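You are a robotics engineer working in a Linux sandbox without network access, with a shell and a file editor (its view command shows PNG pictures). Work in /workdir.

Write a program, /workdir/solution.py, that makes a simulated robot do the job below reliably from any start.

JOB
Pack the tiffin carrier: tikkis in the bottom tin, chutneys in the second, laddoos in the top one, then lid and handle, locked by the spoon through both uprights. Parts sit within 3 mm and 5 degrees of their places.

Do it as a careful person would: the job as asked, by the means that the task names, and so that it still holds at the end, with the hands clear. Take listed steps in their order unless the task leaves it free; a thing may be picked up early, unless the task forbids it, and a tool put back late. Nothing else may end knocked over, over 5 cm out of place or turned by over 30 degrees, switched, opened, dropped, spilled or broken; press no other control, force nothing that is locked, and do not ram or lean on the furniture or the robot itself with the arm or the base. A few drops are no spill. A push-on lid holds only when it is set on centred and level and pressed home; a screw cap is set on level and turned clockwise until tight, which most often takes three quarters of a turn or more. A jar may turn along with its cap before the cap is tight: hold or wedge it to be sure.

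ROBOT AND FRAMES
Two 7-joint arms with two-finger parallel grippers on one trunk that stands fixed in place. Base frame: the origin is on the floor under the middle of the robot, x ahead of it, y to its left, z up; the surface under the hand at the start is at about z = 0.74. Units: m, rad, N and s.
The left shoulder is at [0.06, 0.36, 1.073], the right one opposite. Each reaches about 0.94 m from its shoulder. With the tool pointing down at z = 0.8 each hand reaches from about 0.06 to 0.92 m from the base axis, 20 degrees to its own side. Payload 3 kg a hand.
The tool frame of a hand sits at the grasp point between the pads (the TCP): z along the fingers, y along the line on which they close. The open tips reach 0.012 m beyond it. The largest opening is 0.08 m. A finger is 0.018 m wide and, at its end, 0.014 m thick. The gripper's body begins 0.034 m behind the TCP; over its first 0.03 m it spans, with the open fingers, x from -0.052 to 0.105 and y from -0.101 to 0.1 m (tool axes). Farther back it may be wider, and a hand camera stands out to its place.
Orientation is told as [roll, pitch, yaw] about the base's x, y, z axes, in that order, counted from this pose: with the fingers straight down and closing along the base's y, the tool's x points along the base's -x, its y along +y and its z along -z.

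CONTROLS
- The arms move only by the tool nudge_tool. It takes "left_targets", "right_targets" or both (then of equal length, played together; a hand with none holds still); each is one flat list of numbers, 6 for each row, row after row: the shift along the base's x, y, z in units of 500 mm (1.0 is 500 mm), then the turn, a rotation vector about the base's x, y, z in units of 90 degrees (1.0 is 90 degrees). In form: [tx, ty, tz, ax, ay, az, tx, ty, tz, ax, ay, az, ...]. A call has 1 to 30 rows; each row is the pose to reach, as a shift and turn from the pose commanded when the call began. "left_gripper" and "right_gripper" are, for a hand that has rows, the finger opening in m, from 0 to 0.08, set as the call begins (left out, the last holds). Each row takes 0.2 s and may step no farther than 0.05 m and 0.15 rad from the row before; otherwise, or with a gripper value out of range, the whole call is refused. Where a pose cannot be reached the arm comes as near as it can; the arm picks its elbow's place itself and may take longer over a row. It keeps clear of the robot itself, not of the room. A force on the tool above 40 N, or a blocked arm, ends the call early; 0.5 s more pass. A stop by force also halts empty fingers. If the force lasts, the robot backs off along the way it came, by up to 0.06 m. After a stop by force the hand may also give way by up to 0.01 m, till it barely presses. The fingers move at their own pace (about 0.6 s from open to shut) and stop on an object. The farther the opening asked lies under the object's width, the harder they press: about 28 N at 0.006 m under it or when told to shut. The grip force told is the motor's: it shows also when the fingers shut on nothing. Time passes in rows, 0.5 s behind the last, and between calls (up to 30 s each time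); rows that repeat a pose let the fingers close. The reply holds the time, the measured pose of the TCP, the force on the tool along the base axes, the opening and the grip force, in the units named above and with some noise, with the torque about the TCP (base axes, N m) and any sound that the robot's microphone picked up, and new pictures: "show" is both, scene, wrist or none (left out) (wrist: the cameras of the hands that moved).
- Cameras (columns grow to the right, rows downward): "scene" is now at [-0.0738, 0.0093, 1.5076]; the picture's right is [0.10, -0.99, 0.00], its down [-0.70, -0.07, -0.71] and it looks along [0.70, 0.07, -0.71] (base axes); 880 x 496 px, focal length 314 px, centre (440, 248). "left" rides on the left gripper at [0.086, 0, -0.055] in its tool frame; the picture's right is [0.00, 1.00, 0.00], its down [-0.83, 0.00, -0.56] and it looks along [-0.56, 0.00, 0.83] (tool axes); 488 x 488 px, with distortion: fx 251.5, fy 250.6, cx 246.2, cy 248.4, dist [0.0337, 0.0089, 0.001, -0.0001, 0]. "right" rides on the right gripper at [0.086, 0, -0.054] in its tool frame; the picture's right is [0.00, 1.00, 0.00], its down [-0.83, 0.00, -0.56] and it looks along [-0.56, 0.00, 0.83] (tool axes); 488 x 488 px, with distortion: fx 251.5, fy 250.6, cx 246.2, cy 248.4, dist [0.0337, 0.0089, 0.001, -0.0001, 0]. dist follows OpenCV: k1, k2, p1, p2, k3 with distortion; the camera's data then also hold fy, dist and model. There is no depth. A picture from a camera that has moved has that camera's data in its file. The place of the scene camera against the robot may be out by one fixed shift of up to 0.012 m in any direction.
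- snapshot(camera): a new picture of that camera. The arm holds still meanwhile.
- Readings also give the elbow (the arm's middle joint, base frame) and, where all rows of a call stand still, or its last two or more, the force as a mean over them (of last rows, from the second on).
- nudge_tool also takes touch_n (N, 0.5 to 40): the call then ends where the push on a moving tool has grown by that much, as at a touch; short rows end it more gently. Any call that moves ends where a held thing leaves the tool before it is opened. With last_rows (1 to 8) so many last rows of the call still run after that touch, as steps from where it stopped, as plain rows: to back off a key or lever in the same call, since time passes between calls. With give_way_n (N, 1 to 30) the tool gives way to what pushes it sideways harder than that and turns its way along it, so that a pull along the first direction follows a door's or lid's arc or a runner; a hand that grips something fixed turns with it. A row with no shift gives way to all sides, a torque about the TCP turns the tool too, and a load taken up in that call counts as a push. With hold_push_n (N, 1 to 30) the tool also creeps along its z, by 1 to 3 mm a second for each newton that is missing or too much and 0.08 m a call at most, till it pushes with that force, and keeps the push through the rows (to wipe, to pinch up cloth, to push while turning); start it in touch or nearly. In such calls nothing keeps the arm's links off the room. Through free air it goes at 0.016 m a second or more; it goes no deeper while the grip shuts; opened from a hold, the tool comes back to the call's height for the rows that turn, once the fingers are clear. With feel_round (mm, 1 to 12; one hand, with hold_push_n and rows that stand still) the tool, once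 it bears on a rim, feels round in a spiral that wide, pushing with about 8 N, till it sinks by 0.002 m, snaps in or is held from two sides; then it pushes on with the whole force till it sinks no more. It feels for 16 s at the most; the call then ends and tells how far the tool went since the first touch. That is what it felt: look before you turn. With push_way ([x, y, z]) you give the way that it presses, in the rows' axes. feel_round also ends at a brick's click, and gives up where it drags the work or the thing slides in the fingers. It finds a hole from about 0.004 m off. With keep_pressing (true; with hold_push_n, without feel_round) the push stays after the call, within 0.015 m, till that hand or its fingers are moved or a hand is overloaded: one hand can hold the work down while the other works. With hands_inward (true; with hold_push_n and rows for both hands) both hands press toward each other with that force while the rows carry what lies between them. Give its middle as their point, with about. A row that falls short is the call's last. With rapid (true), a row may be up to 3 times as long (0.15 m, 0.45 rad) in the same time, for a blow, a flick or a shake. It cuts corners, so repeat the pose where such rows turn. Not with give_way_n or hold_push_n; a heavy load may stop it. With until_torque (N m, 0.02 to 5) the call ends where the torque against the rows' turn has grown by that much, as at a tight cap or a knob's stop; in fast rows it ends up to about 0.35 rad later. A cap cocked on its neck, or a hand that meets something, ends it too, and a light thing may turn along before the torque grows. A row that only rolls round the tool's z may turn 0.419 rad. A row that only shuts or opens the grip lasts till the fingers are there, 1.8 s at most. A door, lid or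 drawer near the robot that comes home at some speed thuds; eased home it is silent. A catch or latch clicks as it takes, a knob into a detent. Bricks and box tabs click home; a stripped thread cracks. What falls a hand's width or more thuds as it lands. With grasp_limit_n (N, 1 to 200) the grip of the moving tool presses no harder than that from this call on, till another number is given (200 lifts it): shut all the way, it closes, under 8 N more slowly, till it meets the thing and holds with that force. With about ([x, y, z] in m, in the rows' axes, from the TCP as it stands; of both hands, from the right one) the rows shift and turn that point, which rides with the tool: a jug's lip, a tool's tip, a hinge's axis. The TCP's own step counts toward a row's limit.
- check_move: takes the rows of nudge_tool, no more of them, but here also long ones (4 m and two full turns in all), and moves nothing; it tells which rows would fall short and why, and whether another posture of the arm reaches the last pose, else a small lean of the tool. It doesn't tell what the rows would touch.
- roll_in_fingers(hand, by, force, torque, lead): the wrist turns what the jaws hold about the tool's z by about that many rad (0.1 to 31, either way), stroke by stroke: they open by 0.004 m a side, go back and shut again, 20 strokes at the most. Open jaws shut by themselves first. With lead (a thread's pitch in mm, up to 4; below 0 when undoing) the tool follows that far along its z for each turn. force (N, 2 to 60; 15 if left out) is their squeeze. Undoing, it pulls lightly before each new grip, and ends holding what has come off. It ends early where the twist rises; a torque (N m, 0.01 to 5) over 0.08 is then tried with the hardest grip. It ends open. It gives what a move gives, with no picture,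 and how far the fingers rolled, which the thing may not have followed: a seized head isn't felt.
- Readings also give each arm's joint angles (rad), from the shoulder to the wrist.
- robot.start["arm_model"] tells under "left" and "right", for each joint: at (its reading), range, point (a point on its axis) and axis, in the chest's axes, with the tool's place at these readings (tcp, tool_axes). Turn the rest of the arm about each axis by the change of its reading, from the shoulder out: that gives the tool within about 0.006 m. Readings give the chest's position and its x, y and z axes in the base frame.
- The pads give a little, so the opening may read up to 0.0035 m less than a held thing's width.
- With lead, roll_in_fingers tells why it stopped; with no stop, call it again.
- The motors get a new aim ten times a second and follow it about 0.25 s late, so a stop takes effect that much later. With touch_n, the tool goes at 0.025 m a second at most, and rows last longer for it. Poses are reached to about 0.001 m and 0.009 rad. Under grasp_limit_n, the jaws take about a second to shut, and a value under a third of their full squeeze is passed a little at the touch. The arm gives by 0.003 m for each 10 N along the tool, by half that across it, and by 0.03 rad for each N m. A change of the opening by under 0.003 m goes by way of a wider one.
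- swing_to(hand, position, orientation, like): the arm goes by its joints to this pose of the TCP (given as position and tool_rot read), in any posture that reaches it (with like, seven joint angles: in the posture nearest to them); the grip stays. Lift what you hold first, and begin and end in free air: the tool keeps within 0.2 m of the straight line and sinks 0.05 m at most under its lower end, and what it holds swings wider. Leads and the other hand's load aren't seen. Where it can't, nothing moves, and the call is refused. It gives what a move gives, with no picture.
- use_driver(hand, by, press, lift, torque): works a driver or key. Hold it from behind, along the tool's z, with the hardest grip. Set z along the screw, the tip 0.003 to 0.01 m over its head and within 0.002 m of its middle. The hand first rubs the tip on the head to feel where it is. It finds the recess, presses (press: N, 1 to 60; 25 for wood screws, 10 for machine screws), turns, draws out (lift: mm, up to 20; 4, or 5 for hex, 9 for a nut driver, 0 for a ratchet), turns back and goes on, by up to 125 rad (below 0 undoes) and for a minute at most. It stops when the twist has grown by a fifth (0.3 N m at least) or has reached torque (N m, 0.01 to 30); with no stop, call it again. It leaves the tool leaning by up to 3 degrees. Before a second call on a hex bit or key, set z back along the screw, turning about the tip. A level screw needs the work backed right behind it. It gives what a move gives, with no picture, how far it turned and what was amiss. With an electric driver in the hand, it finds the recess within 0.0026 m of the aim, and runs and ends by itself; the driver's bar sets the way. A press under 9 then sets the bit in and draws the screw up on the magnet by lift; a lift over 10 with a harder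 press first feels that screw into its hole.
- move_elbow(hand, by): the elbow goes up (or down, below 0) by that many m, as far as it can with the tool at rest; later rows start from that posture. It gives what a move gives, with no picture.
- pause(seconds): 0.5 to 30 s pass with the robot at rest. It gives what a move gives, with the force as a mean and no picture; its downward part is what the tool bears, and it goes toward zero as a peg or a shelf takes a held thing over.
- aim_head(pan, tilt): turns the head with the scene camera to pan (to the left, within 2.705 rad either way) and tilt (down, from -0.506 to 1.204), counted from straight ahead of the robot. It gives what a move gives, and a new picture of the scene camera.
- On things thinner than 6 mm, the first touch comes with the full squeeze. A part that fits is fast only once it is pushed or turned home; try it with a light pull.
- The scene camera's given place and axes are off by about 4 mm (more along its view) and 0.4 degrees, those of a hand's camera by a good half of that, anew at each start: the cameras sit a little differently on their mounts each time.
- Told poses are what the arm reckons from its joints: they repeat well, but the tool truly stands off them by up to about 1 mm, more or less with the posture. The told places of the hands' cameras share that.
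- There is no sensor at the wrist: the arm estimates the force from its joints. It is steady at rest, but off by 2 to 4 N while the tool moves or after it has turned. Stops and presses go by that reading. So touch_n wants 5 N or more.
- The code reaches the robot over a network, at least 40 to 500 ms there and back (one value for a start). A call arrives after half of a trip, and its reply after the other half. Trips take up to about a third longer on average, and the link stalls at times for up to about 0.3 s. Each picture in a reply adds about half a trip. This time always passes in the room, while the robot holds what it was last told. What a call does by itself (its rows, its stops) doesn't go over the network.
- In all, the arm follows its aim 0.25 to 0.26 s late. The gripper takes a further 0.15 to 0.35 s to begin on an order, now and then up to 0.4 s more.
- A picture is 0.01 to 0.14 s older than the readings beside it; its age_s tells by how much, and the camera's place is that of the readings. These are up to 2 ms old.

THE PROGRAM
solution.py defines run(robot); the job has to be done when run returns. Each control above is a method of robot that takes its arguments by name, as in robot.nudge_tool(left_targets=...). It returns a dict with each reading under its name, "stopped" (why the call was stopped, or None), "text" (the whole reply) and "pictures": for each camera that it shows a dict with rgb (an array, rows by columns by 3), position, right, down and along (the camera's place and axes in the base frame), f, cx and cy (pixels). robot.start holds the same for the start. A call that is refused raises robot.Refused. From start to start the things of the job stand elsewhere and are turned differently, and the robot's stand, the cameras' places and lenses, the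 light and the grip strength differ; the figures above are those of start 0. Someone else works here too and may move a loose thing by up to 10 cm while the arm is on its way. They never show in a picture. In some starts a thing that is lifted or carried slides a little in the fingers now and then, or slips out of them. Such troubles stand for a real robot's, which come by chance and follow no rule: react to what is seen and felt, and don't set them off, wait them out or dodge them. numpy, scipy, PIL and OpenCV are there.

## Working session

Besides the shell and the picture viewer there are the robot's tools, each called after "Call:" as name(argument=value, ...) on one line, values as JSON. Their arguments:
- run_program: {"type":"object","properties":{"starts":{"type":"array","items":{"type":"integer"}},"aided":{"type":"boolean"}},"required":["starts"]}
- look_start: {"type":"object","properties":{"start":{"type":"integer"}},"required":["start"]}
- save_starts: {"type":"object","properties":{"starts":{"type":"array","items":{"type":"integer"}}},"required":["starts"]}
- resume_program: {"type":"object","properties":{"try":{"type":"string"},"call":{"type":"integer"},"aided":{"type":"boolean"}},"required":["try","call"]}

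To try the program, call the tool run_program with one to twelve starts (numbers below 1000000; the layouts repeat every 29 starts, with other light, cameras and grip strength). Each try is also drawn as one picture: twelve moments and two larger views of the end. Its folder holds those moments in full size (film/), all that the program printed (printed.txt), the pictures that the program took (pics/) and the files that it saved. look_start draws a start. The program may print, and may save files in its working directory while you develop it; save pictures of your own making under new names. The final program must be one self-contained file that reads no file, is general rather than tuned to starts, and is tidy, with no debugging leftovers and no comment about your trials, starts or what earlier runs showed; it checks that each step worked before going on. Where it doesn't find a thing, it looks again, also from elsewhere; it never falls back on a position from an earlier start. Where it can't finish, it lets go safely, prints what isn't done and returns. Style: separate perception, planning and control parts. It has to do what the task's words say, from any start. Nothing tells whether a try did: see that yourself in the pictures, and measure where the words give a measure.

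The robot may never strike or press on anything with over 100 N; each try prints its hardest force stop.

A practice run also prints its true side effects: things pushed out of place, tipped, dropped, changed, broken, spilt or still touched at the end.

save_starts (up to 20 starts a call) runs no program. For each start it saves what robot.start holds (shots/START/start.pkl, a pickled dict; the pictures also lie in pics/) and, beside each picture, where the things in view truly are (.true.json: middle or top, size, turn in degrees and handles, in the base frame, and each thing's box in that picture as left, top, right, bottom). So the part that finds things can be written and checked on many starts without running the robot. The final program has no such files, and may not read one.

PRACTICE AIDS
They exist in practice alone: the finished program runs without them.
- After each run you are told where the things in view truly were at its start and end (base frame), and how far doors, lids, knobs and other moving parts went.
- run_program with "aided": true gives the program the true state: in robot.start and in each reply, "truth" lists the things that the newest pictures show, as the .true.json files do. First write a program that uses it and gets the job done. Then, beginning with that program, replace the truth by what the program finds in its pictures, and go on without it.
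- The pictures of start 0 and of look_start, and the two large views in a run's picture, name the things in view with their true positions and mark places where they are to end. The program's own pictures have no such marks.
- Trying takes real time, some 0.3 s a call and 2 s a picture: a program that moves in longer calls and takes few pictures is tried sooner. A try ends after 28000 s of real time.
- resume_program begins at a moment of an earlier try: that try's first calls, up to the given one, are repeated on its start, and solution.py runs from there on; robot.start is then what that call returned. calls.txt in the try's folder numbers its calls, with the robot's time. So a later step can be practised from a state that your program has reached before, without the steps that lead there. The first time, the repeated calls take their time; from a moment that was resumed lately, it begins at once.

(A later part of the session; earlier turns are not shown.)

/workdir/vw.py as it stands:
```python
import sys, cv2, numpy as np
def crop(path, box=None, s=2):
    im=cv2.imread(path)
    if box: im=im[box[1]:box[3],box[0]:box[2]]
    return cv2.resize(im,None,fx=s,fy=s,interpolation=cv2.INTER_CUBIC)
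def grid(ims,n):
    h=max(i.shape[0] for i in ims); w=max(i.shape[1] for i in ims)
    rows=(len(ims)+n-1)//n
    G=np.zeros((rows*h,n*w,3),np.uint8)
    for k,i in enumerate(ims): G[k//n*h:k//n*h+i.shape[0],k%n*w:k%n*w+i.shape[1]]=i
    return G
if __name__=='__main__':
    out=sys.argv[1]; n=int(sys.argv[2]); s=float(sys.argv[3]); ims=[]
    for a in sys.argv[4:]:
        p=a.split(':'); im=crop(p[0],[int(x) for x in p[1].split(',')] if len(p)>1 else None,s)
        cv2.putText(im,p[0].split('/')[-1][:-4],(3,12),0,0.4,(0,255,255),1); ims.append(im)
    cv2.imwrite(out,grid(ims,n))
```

View /workdir/v/a.png

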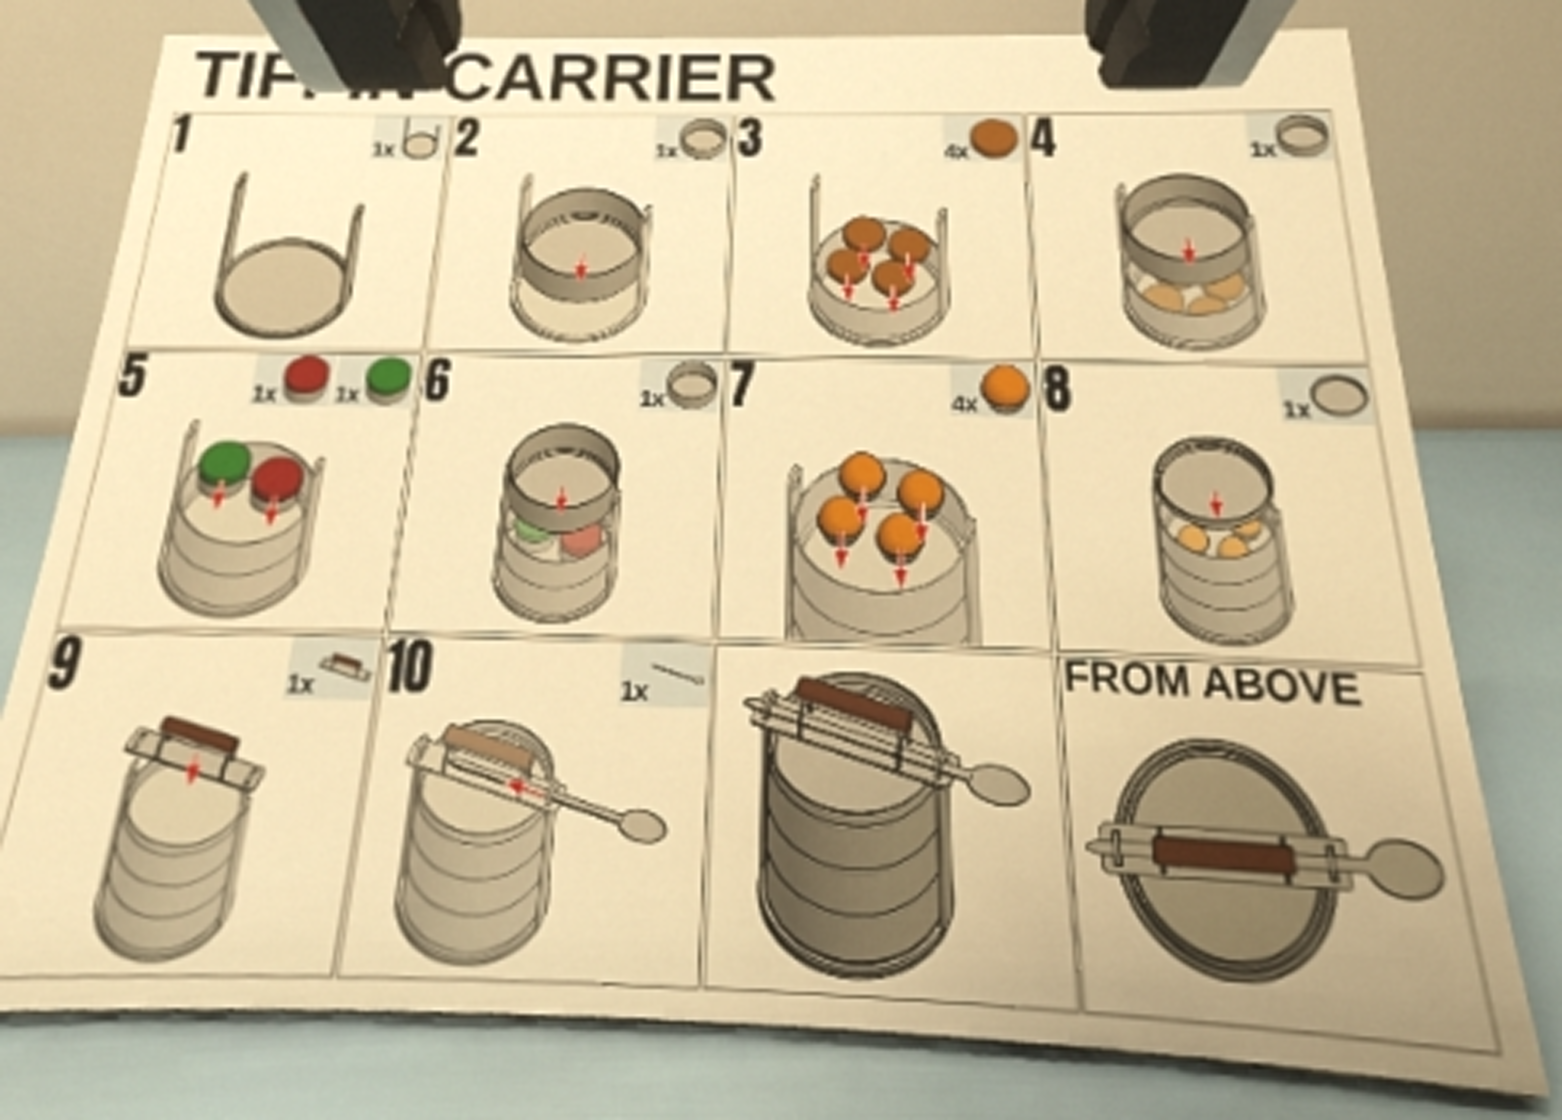

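View /workdir/v/b.png

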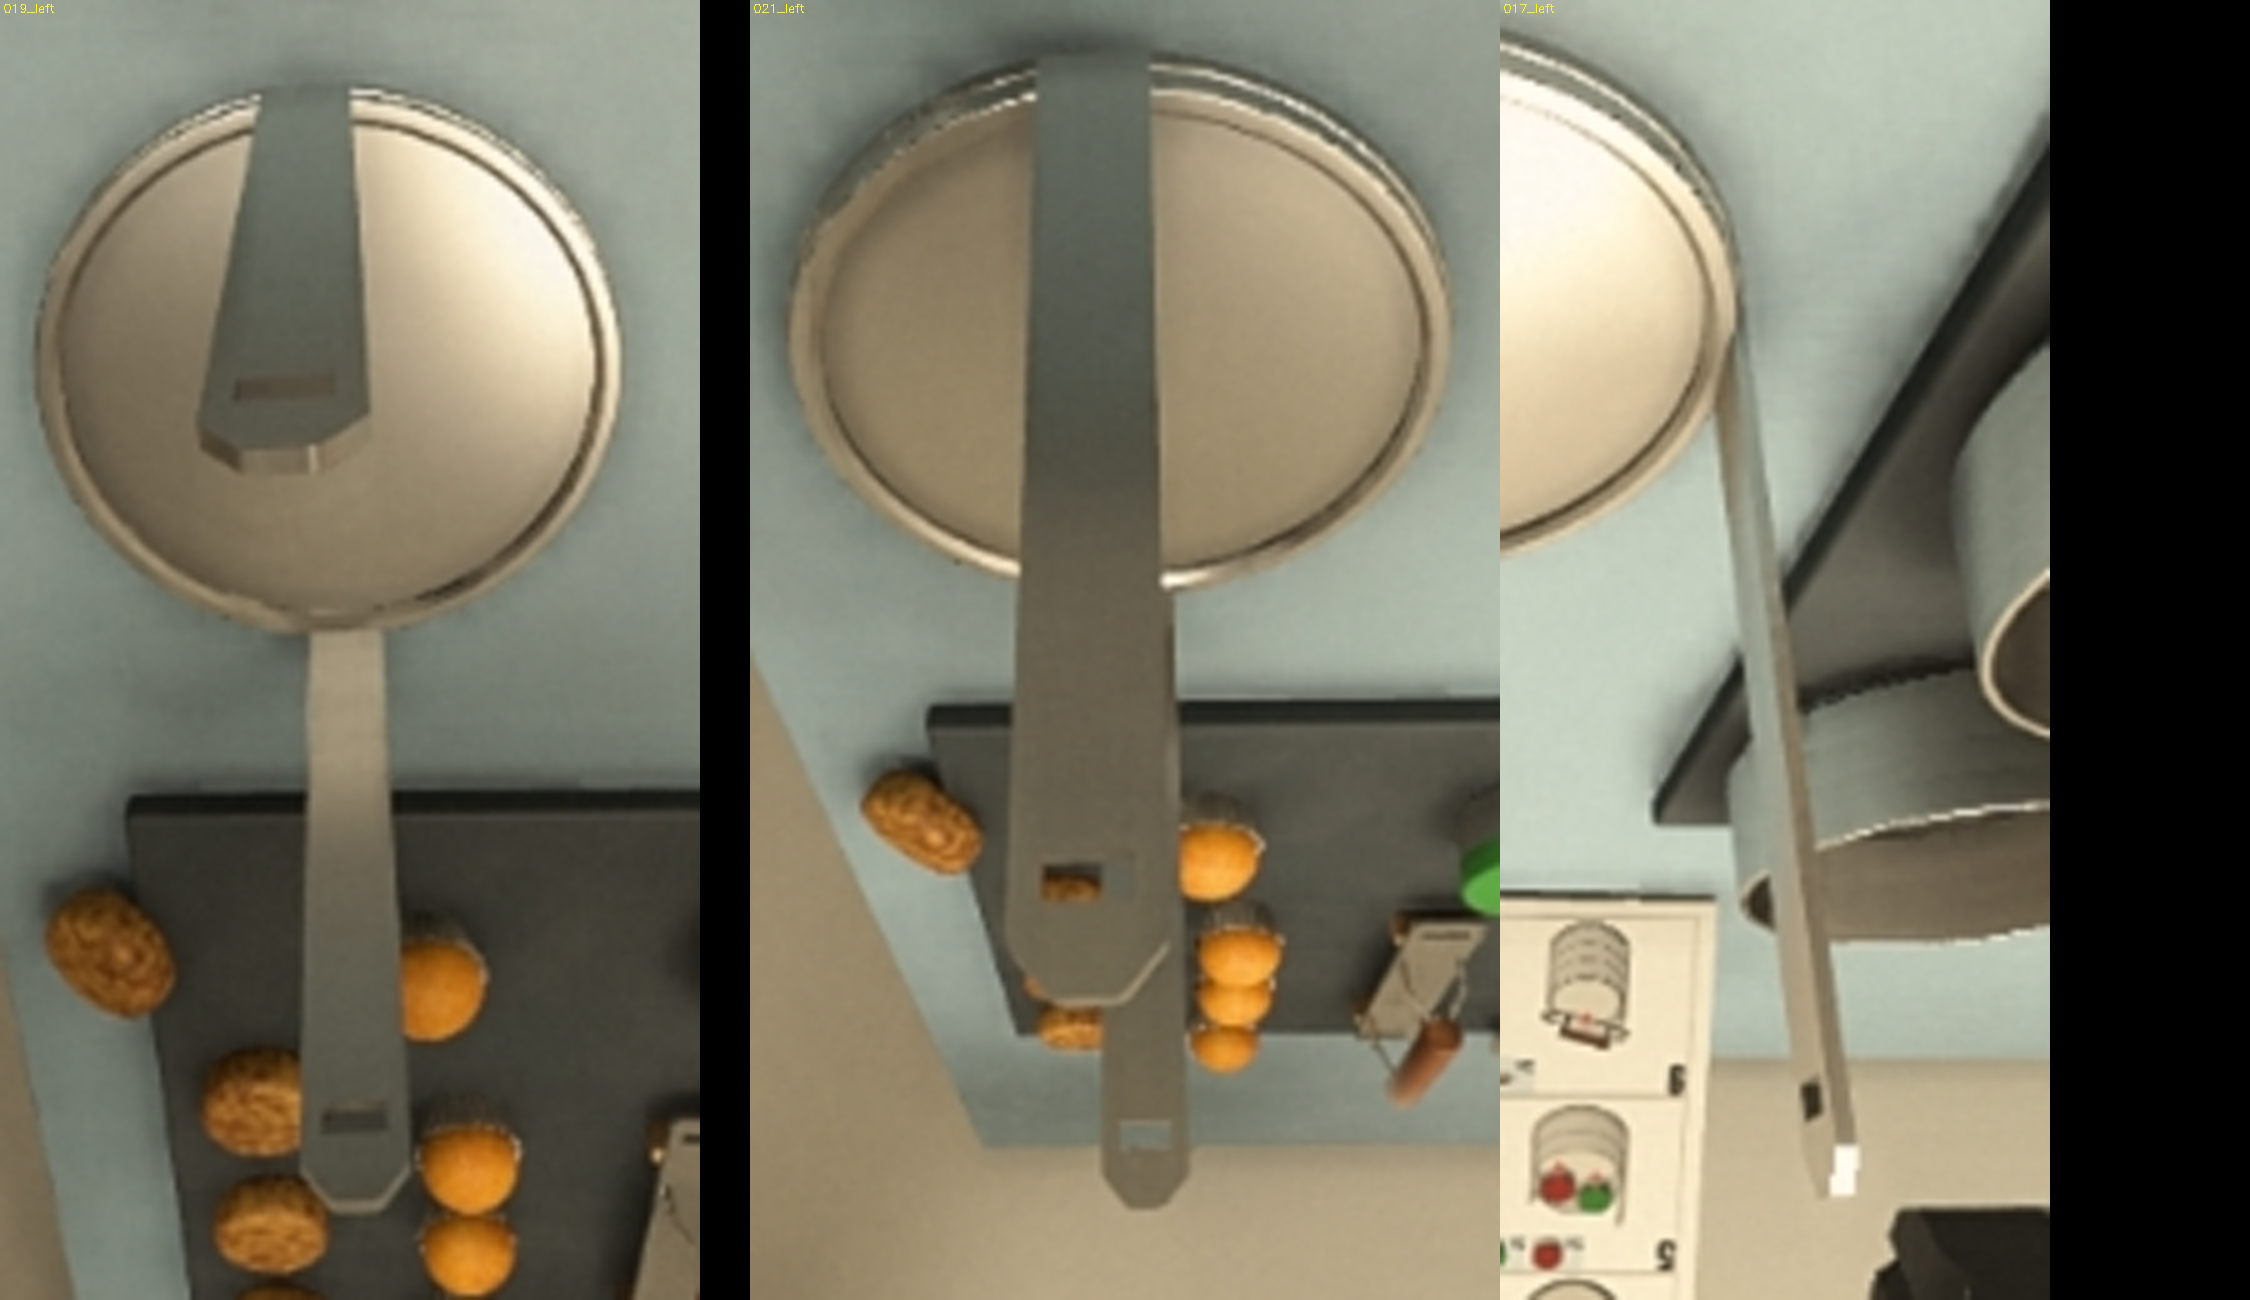

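```bash
cd /workdir; python3 -c "
from vw import *
cv2.imwrite('v/a.png',grid([crop(f'shots/{s}/pics/000_scene.png',(230,80,710,330),1) for s in range(28)],4))
cv2.imwrite('v/b.png',grid([crop(f'shots/{s}/pics/000_right.png',None,0.66) for s in range(2,20)],6))
import pickle
for s in range(0,29,3):
    d=pickle.load(open(f'shots/{s}/start.pkl','rb'))
    for c in ['left','right']:
        p=d['pictures'][c]; print(s,c,np.round(p['position']-d[c+'_position'],4),p['right'],p['along'],p['f'],p['fy'],p['cx'],p['cy'],p['dist'],p['rgb'].shape)
    print(d['pictures']['scene']['f'])
"; cat runs/004_start1/calls.txt | cut -c1-150 | head -8
```

```text
0 left [-0.0854  0.0004  0.0546] [-2.7e-03  1.0e+00  3.0e-04] [ 0.5608  0.0017 -0.828 ] 251.5 250.6 246.2 248.4 [ 0.0337  0.0089  0.001  -0.0001  0.    ] (488, 488, 3)
0 right [-0.086  -0.0008  0.0542] [-2.e-03  1.e+00  3.e-04] [ 0.5612  0.0013 -0.8277] 251.5 250.6 246.2 248.4 [ 0.0337  0.0089  0.001  -0.0001  0.    ] (488, 488, 3)
314.1
3 left [-0.0858 -0.001   0.0545] [-2.1e-03  1.0e+00 -4.0e-04] [ 5.626e-01  8.000e-04 -8.267e-01] 251.5 250.6 246.2 248.4 [ 0.0337  0.0089  0.001  -0.0001  0.    ] (488, 488, 3)
3 right [-0.0856  0.0009  0.0542] [-3.0e-04  1.0e+00 -1.6e-03] [ 0.5628 -0.0011 -0.8267] 251.5 250.6 246.2 248.4 [ 0.0337  0.0089  0.001  -0.0001  0.    ] (488, 488, 3)
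334.9
6 left [-0.0863  0.0002  0.0544] [3.e-04 1.e+00 7.e-04] [ 5.625e-01  4.000e-04 -8.268e-01] 251.5 250.6 246.2 248.4 [ 0.0337  0.0089  0.001  -0.0001  0.    ] (488, 488, 3)
6 right [-0.0848 -0.0001  0.0542] [ 0.e+00  1.e+00 -1.e-04] [ 5.625e-01 -2.000e-04 -8.268e-01] 251.5 250.6 246.2 248.4 [ 0.0337  0.0089  0.001  -0.0001  0.    ] (488, 488, 3)
373.4
9 left [-0.0852  0.0006  0.0546] [ 8.0e-04  1.0e+00 -1.2e-03] [ 0.561  -0.0014 -0.8278] 251.5 250.6 246.2 248.4 [ 0.0337  0.0089  0.001  -0.0001  0.    ] (488, 488, 3)
9 right [-0.0859 -0.0009  0.0542] [ 5.e-04  1.e+00 -6.e-04] [ 5.621e-01 -8.000e-04 -8.272e-01] 251.5 250.6 246.2 248.4 [ 0.0337  0.0089  0.001  -0.0001  0.    ] (488, 488, 3)
385.7
12 left [-0.0858  0.0003  0.0546] [-0.0018  1.     -0.0013] [ 5.615e-01 -1.000e-04 -8.276e-01] 251.5 250.6 246.2 248.4 [ 0.0337  0.0089  0.001  -0.0001  0.    ] (488, 488, 3)
12 right [-0.0855 -0.0005  0.054 ] [-0.002   1.     -0.0027] [ 0.5613 -0.0012 -0.8276] 251.5 250.6 246.2 248.4 [ 0.0337  0.0089  0.001  -0.0001  0.    ] (488, 488, 3)
322.4
15 left [-0.0852  0.0004  0.0544] [ 8.0e-04  1.0e+00 -2.4e-03] [ 0.5646 -0.0024 -0.8254] 251.5 250.6 246.2 248.4 [ 0.0337  0.0089  0.001  -0.0001  0.    ] (488, 488, 3)
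15 right [-0.0866 -0.0005  0.054 ] [-5.0e-04  1.0e+00 -1.8e-03] [ 0.5625 -0.0012 -0.8268] 251.5 250.6 246.2 248.4 [ 0.0337  0.0089  0.001  -0.0001  0.    ] (488, 488, 3)
388.6
18 left [-0.0851  0.0003  0.0544] [-4.e-04  1.e+00 -5.e-04] [ 5.629e-01 -2.000e-04 -8.265e-01] 251.5 250.6 246.2 248.4 [ 0.0337  0.0089  0.001  -0.0001  0.    ] (488, 488, 3)
18 right [-0.086  -0.0006  0.0542] [-1.e-04  1.e+00 -4.e-04] [ 5.633e-01 -2.000e-04 -8.262e-01] 251.5 250.6 246.2 248.4 [ 0.0337  0.0089  0.001  -0.0001  0.    ] (488, 488, 3)
340.1
21 left [-0.0856  0.0006  0.0544] [-2.e-04  1.e+00 -2.e-04] [ 5.623e-01 -1.000e-04 -8.269e-01] 251.5 250.6 246.2 248.4 [ 0.0337  0.0089  0.001  -0.0001  0.    ] (488, 488, 3)
21 right [-0.0853 -0.001   0.054 ] [-7.0e-04  1.0e+00  1.9e-03] [ 0.5645  0.0019 -0.8255] 251.5 250.6 246.2 248.4 [ 0.0337  0.0089  0.001  -0.0001  0.    ] (488, 488, 3)
349.2
24 left [-0.0858 -0.0003  0.0543] [-5.e-04  1.e+00 -8.e-04] [ 5.621e-01 -4.000e-04 -8.271e-01] 251.5 250.6 246.2 248.4 [ 0.0337  0.0089  0.001  -0.0001  0.    ] (488, 488, 3)
24 right [-0.0853  0.0006  0.0541] [-4.e-04  1.e+00 -1.e-03] [ 5.616e-01 -6.000e-04 -8.273e-01] 251.5 250.6 246.2 248.4 [ 0.0337  0.0089  0.001  -0.0001  0.    ] (488, 488, 3)
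383.8
27 left [-0.0861 -0.0004  0.0543] [0.0015 1.     0.0012] [ 5.615e-01  2.000e-04 -8.274e-01] 251.5 250.6 246.2 248.4 [ 0.0337  0.0089  0.001  -0.0001  0.    ] (488, 488, 3)
27 right [-0.0853  0.0009  0.054 ] [1.3e-03 1.0e+00 9.0e-04] [ 0.562   0.     -0.8271] 251.5 250.6 246.2 248.4 [ 0.0337  0.0089  0.001  -0.0001  0.    ] (488, 488, 3)
359.8
1 2.1 s nudge_tool
2 3.3 s nudge_tool
3 4.3 s nudge_tool
4 6.1 s nudge_tool
5 8.4 s nudge_tool
6 12.0 s nudge_tool
7 13.2 s nudge_tool
8 16.6 s nudge_tool
```

View /workdir/v/a.png

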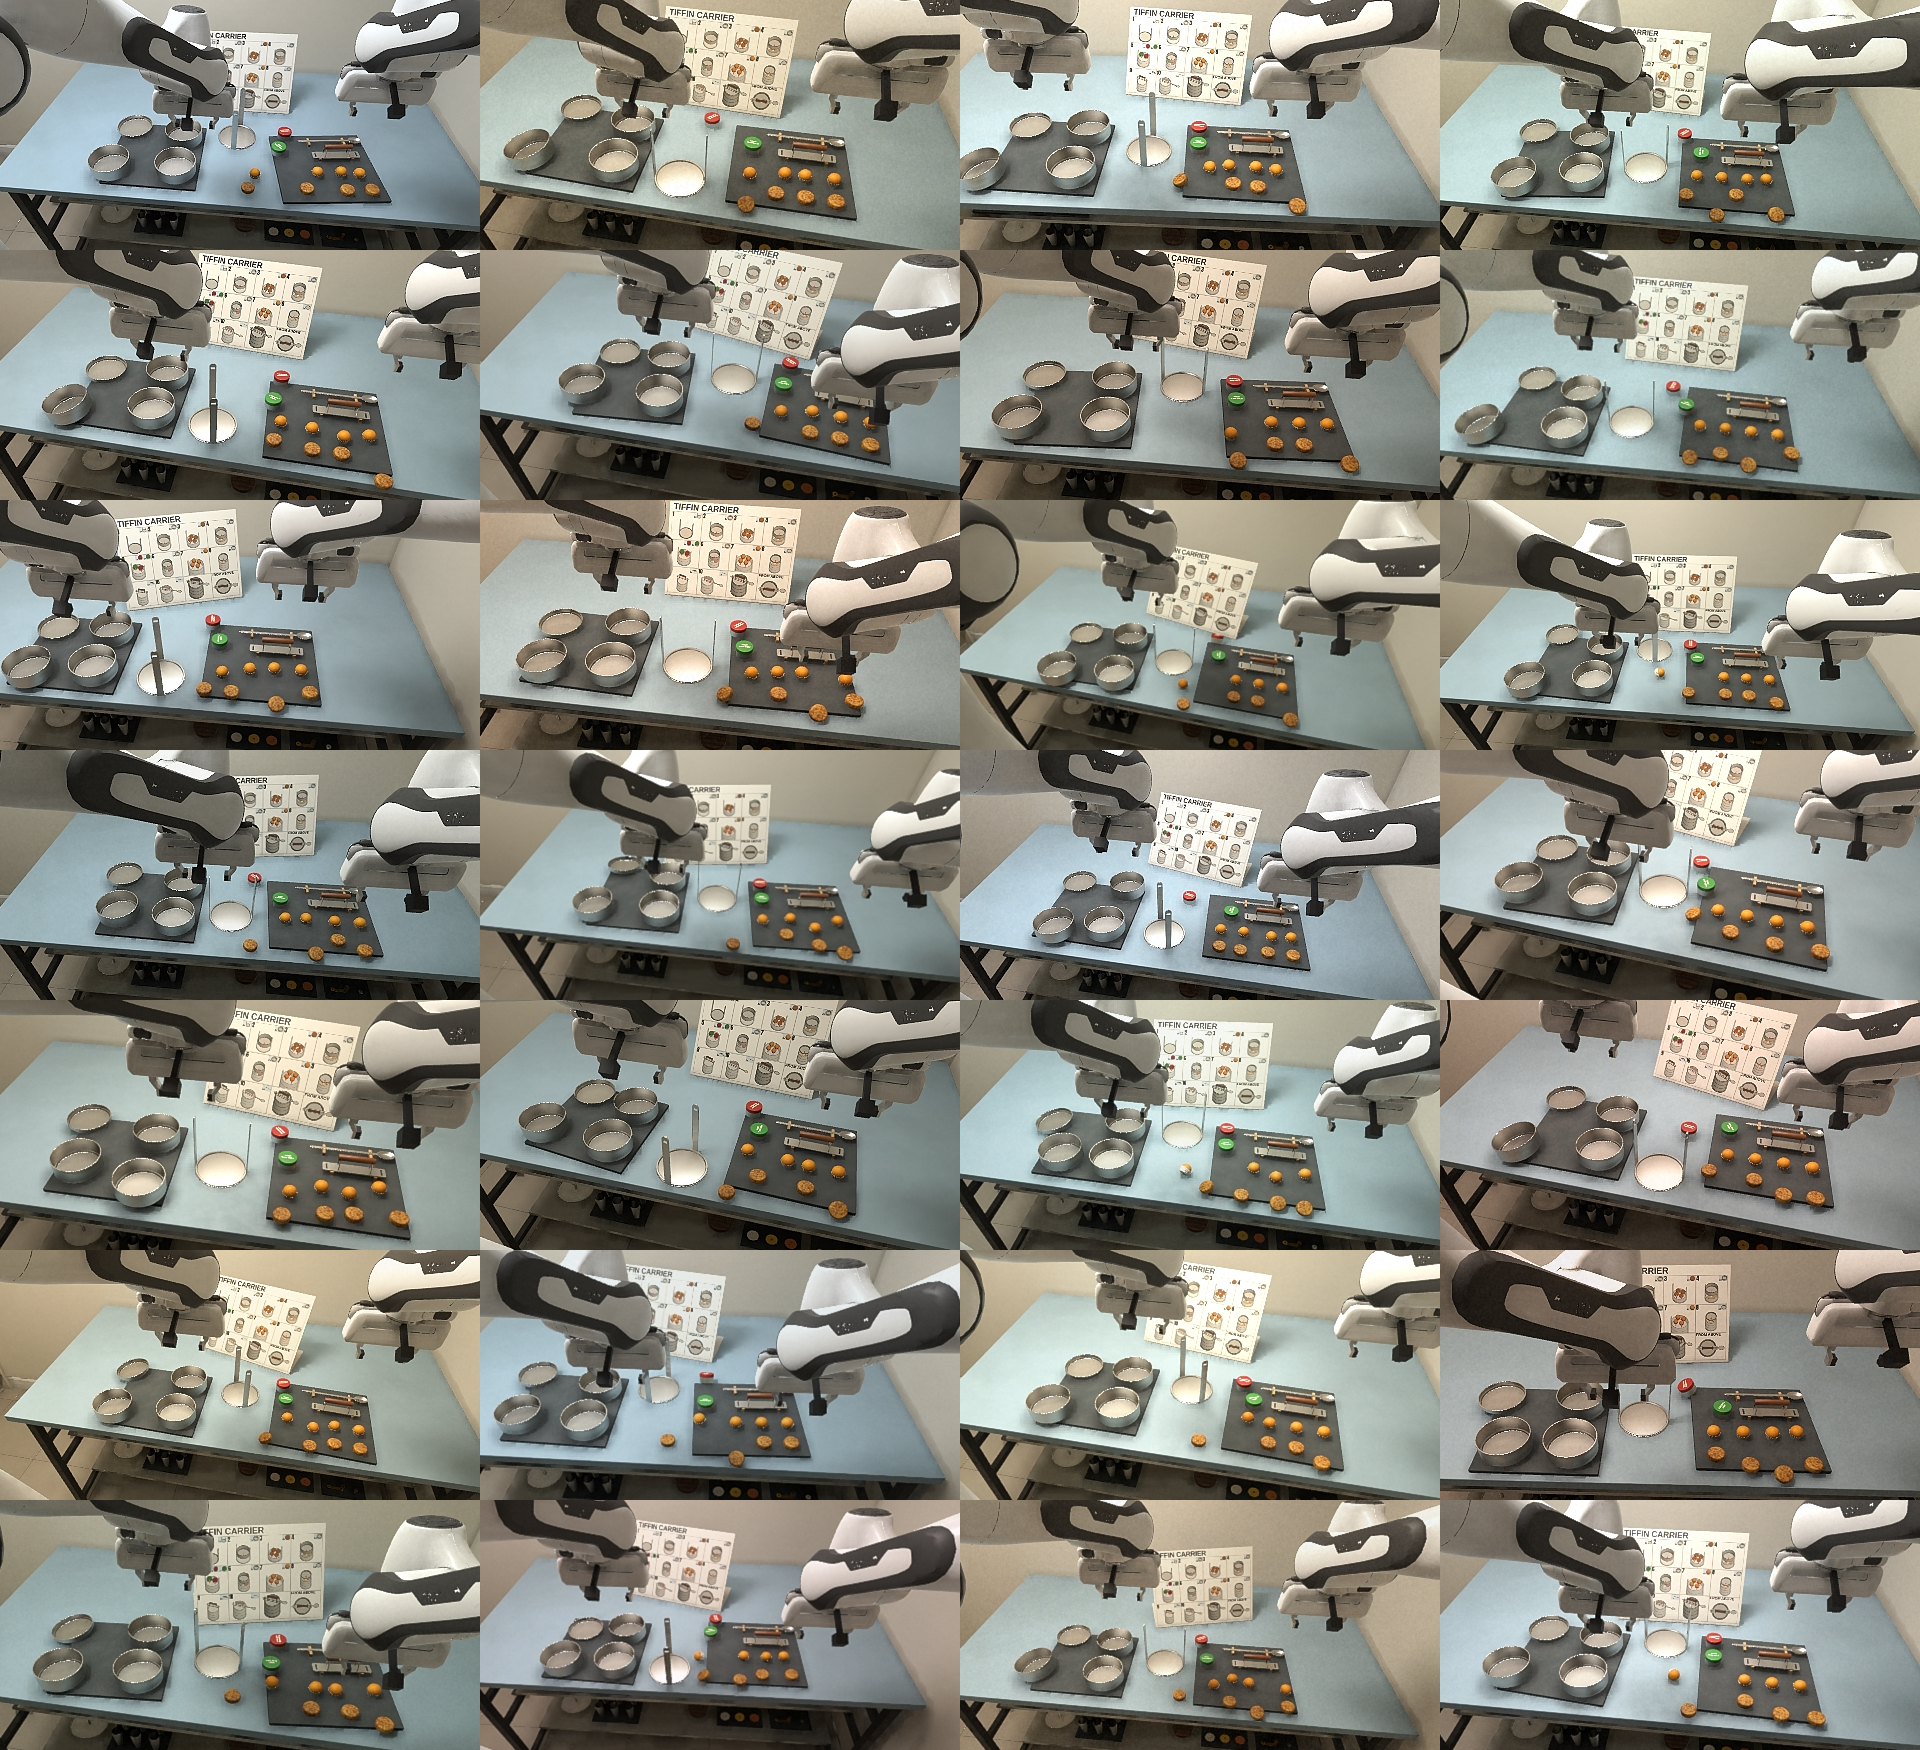

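View /workdir/v/b.png

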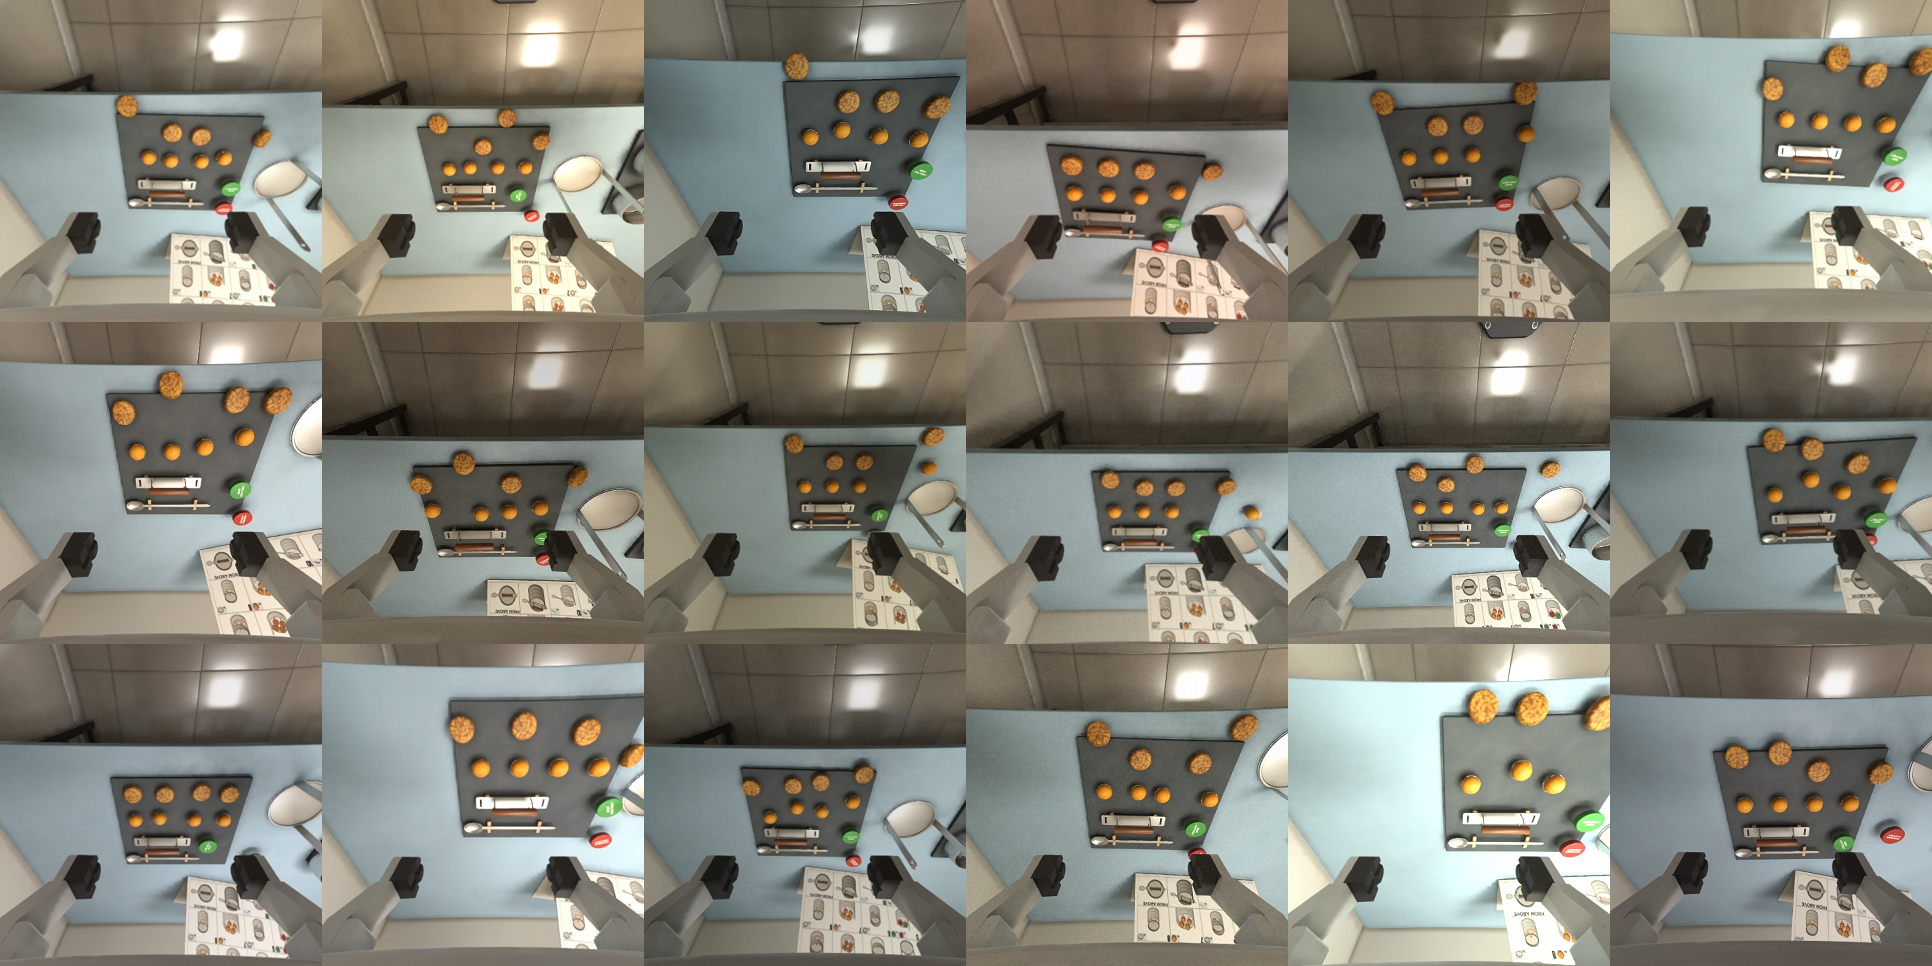

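```bash
cd /workdir; cat > explib.py <<'E'
import numpy as np
from scipy.spatial.transform import Rotation as R
DOWN=np.diag([-1.,1,-1])
def E(yaw=0,pitch=0,roll=0): return R.from_euler('xyz',[roll,pitch,yaw],degrees=True)
class Arm:
    def __init__(s,robot,side):
        s.r=robot; s.side=side; s.upd(robot.start); s.cp=s.p.copy(); s.cR=s.R
    def upd(s,rep):
        s.rep=rep
        s.p=np.array(rep[s.side+'_position']); s.R=R.from_euler('xyz',rep[s.side+'_tool_rot'])
    def go(s,p=None,rot=None,show=None,grip=None,step=0.04,hold=1,**kw):
        rot=s.cR if rot is None else rot
        p=s.cp if p is None else np.array(p,float)
        d=p-s.cp; w=(rot*s.cR.inv()).as_rotvec()
        n=int(max(1,np.ceil(np.linalg.norm(d)/step),np.ceil(np.linalg.norm(w)/0.13)))
        rows=[]
        for i in list(range(1,n+1))+[n]*hold: rows+=list(d*i/n/0.5)+list(w*i/n/(np.pi/2))
        a={s.side+'_targets':[float(x) for x in rows]}
        if show: a['show']=show
        if grip is not None: a[s.side+'_gripper']=grip
        rep=s.r.nudge_tool(**a,**kw); s.upd(rep)
        s.cp=p; s.cR=rot
        print(s.side[0],np.round(p,3),'e',np.round((s.p-p)*1e3,1),np.round((s.R*rot.inv()).as_rotvec()*1e3),'F',rep[s.side+'_force'],'w',rep[s.side+'_width'],rep[s.side+'_finger_force'],rep['stopped'] or '',rep['clock'])
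        if rep['stopped'] or np.linalg.norm(s.p-p)>0.004: s.cp=s.p.copy(); s.cR=s.R; print(rep['text'][:300])
        return rep
    def eye(s,c,yaw,pitch,roll=0):
        r=E(yaw,pitch,roll)
        return s.go(np.array(c)-r.apply([-0.086,0,0.0545]),r,show='wrist',hold=2)
E
cat explib.py > solution.py; cat >> solution.py <<'E'
def run(robot):
    L=Arm(robot,'left'); A=Arm(robot,'right')
    # spoon / handle close-ups
    A.go([0.78,-0.2,0.92],E(0,0))
    A.eye([0.765,-0.245,0.85],0,-8)
    A.eye([0.765,-0.10,0.85],0,-8)
    A.go([0.82,-0.2,0.9],E(0,0))
    A.go([0.82,-0.31,0.9],E(0,0))
    A.eye([0.715,-0.30,0.795],0,-50)
    A.go([0.80,-0.31,0.9],E(0,0))
    A.go([0.78,-0.29,0.87],E(90,0))
    A.eye([0.76,-0.37,0.80],90,-45)
    A.eye([0.82,-0.39,0.80],90,-45)
    A.eye([0.82,-0.30,0.88],90,10)
    A.eye([0.82,-0.22,0.88],90,10)
    A.eye([0.82,-0.14,0.88],90,0)
    A.go([0.76,-0.15,0.9],E(90,0))
    A.eye([0.76,-0.28,0.90],90,10)
    A.eye([0.76,-0.14,0.90],90,10)
    # upright tips
    A.go([0.63,0.0,1.0],E(90,0))
    A.eye([0.63,-0.02,0.90],90,-55)
    A.eye([0.59,-0.02,0.90],90,-55)
    A.eye([0.67,-0.02,0.90],90,-55)
    A.go([0.63,0.05,0.96],E(90,-40))
    A.eye([0.63,0.03,0.92],90,-45)
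    A.eye([0.60,0.03,0.92],90,-45)
    A.go([0.60,-0.05,1.0],E(90,-45))
    A.eye([0.58,-0.08,0.82],90,-45)
    A.go([0.60,-0.15,1.05],E(90,-45))
    # card
    L.go([0.85,0.1,1.0],E(0,-35))
    L.eye([0.85,0.05,0.89],0,-35)
    L.eye([0.85,0.10,0.89],0,-35)
    L.eye([0.85,0.20,0.93],0,-35)
    L.eye([0.86,0.10,0.97],0,-38)
    L.go([0.7,0.3,1.03],E(0,0))
    # hand pictures
    A.eye([0.60,-0.05,1.08],90,-56)
    for yaw in (0,-90,-180):
        L.go([0.60,0.27,1.03],E(yaw,0),hold=2); robot.snapshot(camera='right')
    # tin
    L.go([0.561,0.357,0.9],E(-90,0),grip=0.03,show='wrist')
    L.go([0.561,0.357,0.788],show='wrist')
    L.go(grip=0.0,show='wrist')
    L.go([0.561,0.357,0.9],show='wrist')
    L.go([0.535,0.27,1.11],show='wrist',hold=2); robot.snapshot(camera='right')
    L.go([0.535,0.19,1.115],hold=2); robot.snapshot(camera='right')
    print(robot.pause(seconds=1)['text'])
    L.go([0.535,0.19,1.15],hold=2); robot.snapshot(camera='right')
    L.go([0.561,0.357,0.9])
    L.go([0.561,0.357,0.80])
    L.go([0.561,0.357,0.78],touch_n=6)
    L.go(grip=0.03)
    L.go([0.561,0.357,0.9])
    # lid
    L.go([0.788,0.55,0.85],show='wrist')
    L.go([0.788,0.55,0.769],show='wrist')
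    L.go(grip=0.0,show='wrist')
    L.go([0.788,0.55,0.87],show='wrist')
    L.go([0.535,0.27,1.088],show='wrist',hold=2)
    L.go([0.535,0.19,1.096],hold=2); robot.snapshot(camera='right')
    L.go([0.535,0.19,1.13],hold=2); robot.snapshot(camera='right')
    L.go([0.6,0.35,1.05])
    L.go([0.788,0.55,0.85])
    L.go([0.788,0.55,0.78])
    L.go([0.788,0.55,0.76],touch_n=6)
    L.go(grip=0.03)
    L.go([0.788,0.55,0.87])
    # frame
    A.go([0.60,-0.2,1.05],E(90,0))
    c=np.array([0.627,0.173,0.0]); u=E(4).apply([0,0.069,0])
    L.go(c+u+[0,0,0.97],E(4),show='wrist')
    L.go(c+u+[0,0,0.885],show='wrist')
    L.go(grip=0.0,show='wrist')
    L.go(c+u+[0,0,0.895],show='both')
    print(robot.pause(seconds=1)['text'])
    c=np.array([0.74,0.16,0.0])
    L.go(c+u+[0,0,0.895],show='both')
    L.go(c+E(-50).apply(u)+[0,0,0.895],E(-46))
    L.go(c+E(-50).apply(u)+[0,0,0.88],touch_n=6)
    L.go(grip=0.03)
    L.go(L.cp+[0,0,0.1],show='both')
E
```

```text
(no output)
```

Call:
run_program(starts=[1], aided=true)

```text
start 1: the program ran to its end; ended at 150 s after 81 calls; force stops 0; side effects: none; picture: runs/005_start1/film.png
truly, at the start (base frame, m): tiffin frame middle [0.627, 0.173, 0.824], turned -86.0 degrees; tiffin tin middle [0.626, 0.357, 0.776], turned -92.0 degrees; tiffin tin middle [0.622, 0.608, 0.774], turned -79.0 degrees; tiffin tin middle [0.791, 0.352, 0.776], turned -92.0 degrees; shallow tiffin lid middle [0.853, 0.55, 0.761], turned -145.0 degrees; fried tikki middle [0.557, -0.014, 0.757], turned 164.0 degrees; laddoo middle [0.657, -0.014, 0.768], turned 97.0 degrees; fried tikki middle [0.604, -0.087, 0.76], turned -39.0 degrees; laddoo middle [0.675, -0.108, 0.768], turned 166.0 degrees; fried tikki middle [0.604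, -0.163, 0.76], turned 11.0 degrees; laddoo middle [0.677, -0.162, 0.768], turned -89.0 degrees; fried tikki middle [0.605, -0.239, 0.76], turned 61.0 degrees; laddoo middle [0.678, -0.238, 0.768], turned -89.0 degrees; mint chutney middle [0.768, -0.013, 0.768], turned -96.0 degrees; tamarind chutney middle [0.879, 0.122, 0.756], turned 137.0 degrees; carrying handle middle [0.759, -0.168, 0.787], turned -89.0 degrees
truly, at the end (base frame, m): tiffin frame middle [0.74, 0.158, 0.824], turned -136.0 degrees; tiffin tin middle [0.626, 0.357, 0.776], turned -92.0 degrees; tiffin tin middle [0.622, 0.608, 0.774], turned -79.0 degrees; tiffin tin middle [0.791, 0.352, 0.776], turned -92.0 degrees; shallow tiffin lid middle [0.851, 0.55, 0.761], turned -145.0 degrees; fried tikki middle [0.557, -0.014, 0.757], turned 164.0 degrees; laddoo middle [0.657, -0.014, 0.768], turned 97.0 degrees; fried tikki middle [0.604, -0.087, 0.76], turned -39.0 degrees; laddoo middle [0.675, -0.108, 0.768], turned 166.0 degrees; fried tikki middle [0.604, -0.163, 0.76], turned 11.0 degrees; laddoo middle [0.677, -0.162, 0.768], turned -89.0 degrees; fried tikki middle [0.605, -0.239, 0.76], turned 61.0 degrees; laddoo middle [0.678, -0.238, 0.768], turned -89.0 degrees; mint chutney middle [0.768, -0.013, 0.768], turned -96.0 degrees; tamarind chutney middle [0.879, 0.122, 0.756], turned 137.0 degrees; carrying handle middle [0.755, -0.139, 0.787], turned -89.0 degrees
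.068, 1.223, -0.073, 0.859, -1.794]
left_elbow: [0.3622, 0.449, 
l [0.788 0.55  0.77 ] e [-0.5  0.  -0.7] [-2.  7. -0.] F [-1.1, 0.3, 1.3] w 0.0295 0.1  127.2
l [0.788 0.55  0.87 ] e [ 0.  -0.1 -0.1] [-2.  7. -0.] F [-0.8, -0.1, 0.0] w 0.0295 0.0  128.7
r [ 0.6  -0.2   1.05] e [ 0.2 -0.1 -0.5] [ 5.  2. -7.] F [2.2, -6.4, 0.9] w 0.0799 0.0  131.3
l [0.622 0.242 0.97 ] e [ 0.  -0.  -0.3] [-10.  -5.   3.] F [-1.0, 2.4, -2.4] w 0.0295 0.1  134.8
l [0.622 0.242 0.885] e [-0.2 -0.  -0.6] [-10.  -1.   1.] F [-0.9, 0.9, -0.7] w 0.0295 0.1  136.4
l [0.622 0.242 0.885] e [-0.4 -0.  -0.5] [-4. -2.  2.] F [-2.1, 0.1, -1.4] w 0.0029 41.5  138.1
l [0.622 0.242 0.895] e [-0.6 -0.3 -0.6] [-4. -0.  2.] F [-1.2, 1.3, -5.7] w 0.0029 42.1  139.3
clock: 141.2
left_position: [0.6216, 0.2418, 0.8944]
left_tool_rot: [-0.014, -0.002, 0.072]
left_force: [-0.4, 2.0, -5.7]
left_mean force: [-0.55, 1.98, -5.88]
left_wrist_torque: [0.33, 0.34, -0.14]
left_width: 0.0029
left_finger_force: 42.1
left_joint angles: [0.239, 0.321, -0.033, 2.136, 0.037, 0.677, 0.251]
left_elbow: [0.234, 0.3209, 1.347]
right_position: [0.6003, -0.2001, 1.0496]
right_tool_rot: [0.002, -0.005, 1.566]
right_force: [2.2, -4.2, 1.5]
right_mean force: [1.89, -4.31, 1.19]
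right_wrist_torque: [0.4, 0.19, 0.0]
right_width: 0.0799
right_finger_force: 0.0
right_joint angles: [-0.428, 0.089, 0.728, 2.042, -0.063, 1.033, -1.234]
right_elbow: [0.1639, -0.3469, 1.382]
chest position: [0.0001, 0.0001, 1.0731]
chest axes: [[1.0, 0.0, -0.0001], [0.0, 1.0, 0.0], [0.0001, 0.0, 1.0]]
head pan, tilt: [0.187, 0.789]
l [0.735 0.229 0.895] e [-0.5 -0.3 -1.1] [-14.  -3.   2.] F [-0.8, 1.6, -4.4] w 0.0029 41.8  142.7
l [0.79  0.208 0.895] e [-0.   0.1 -1.1] [-9.  7.  2.] F [-0.7, 1.2, -1.9] w 0.0029 41.7  145.3
l [0.79  0.208 0.88 ] e [ 0.6 -0.2  4.4] [-11.   5.   2.] F [1.3, 0.3, -5.3] w 0.0029 42.1 stopped in row 2 (left hand): the force on the tool changed by as much as was asked; the commanded pose now lies on the row's line, as far along as the tool got 147.0
clock: 147.0
left_position: [0.7902, 0.2077, 0.8844]
left_tool_rot: [-0.011, -0.004, -0.801]
left_force: [1.3, 0.3, -5.3]
left_wrist_torque: [0.33, -0.03, -0.02]
left_width: 0.0029
left_finger_force: 42.1
left_joint angles: [0.119, 0.836, 0.12, 1.297, -0.093, 1.018, -0.553]
left_elbow: [0.3459, 0.31
l [0.79  0.208 0.884] e [0.  0.1 0.1] [0. 0. 0.] F [0.3, 0.7, -2.9] w 0.0299 0.1  148.5
l [0.79  0.208 0.984] e [-0.3  0.   0.6] [0. 0. 0.] F [1.2, -1.0, 0.4] w 0.0299 0.0  150.0
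```

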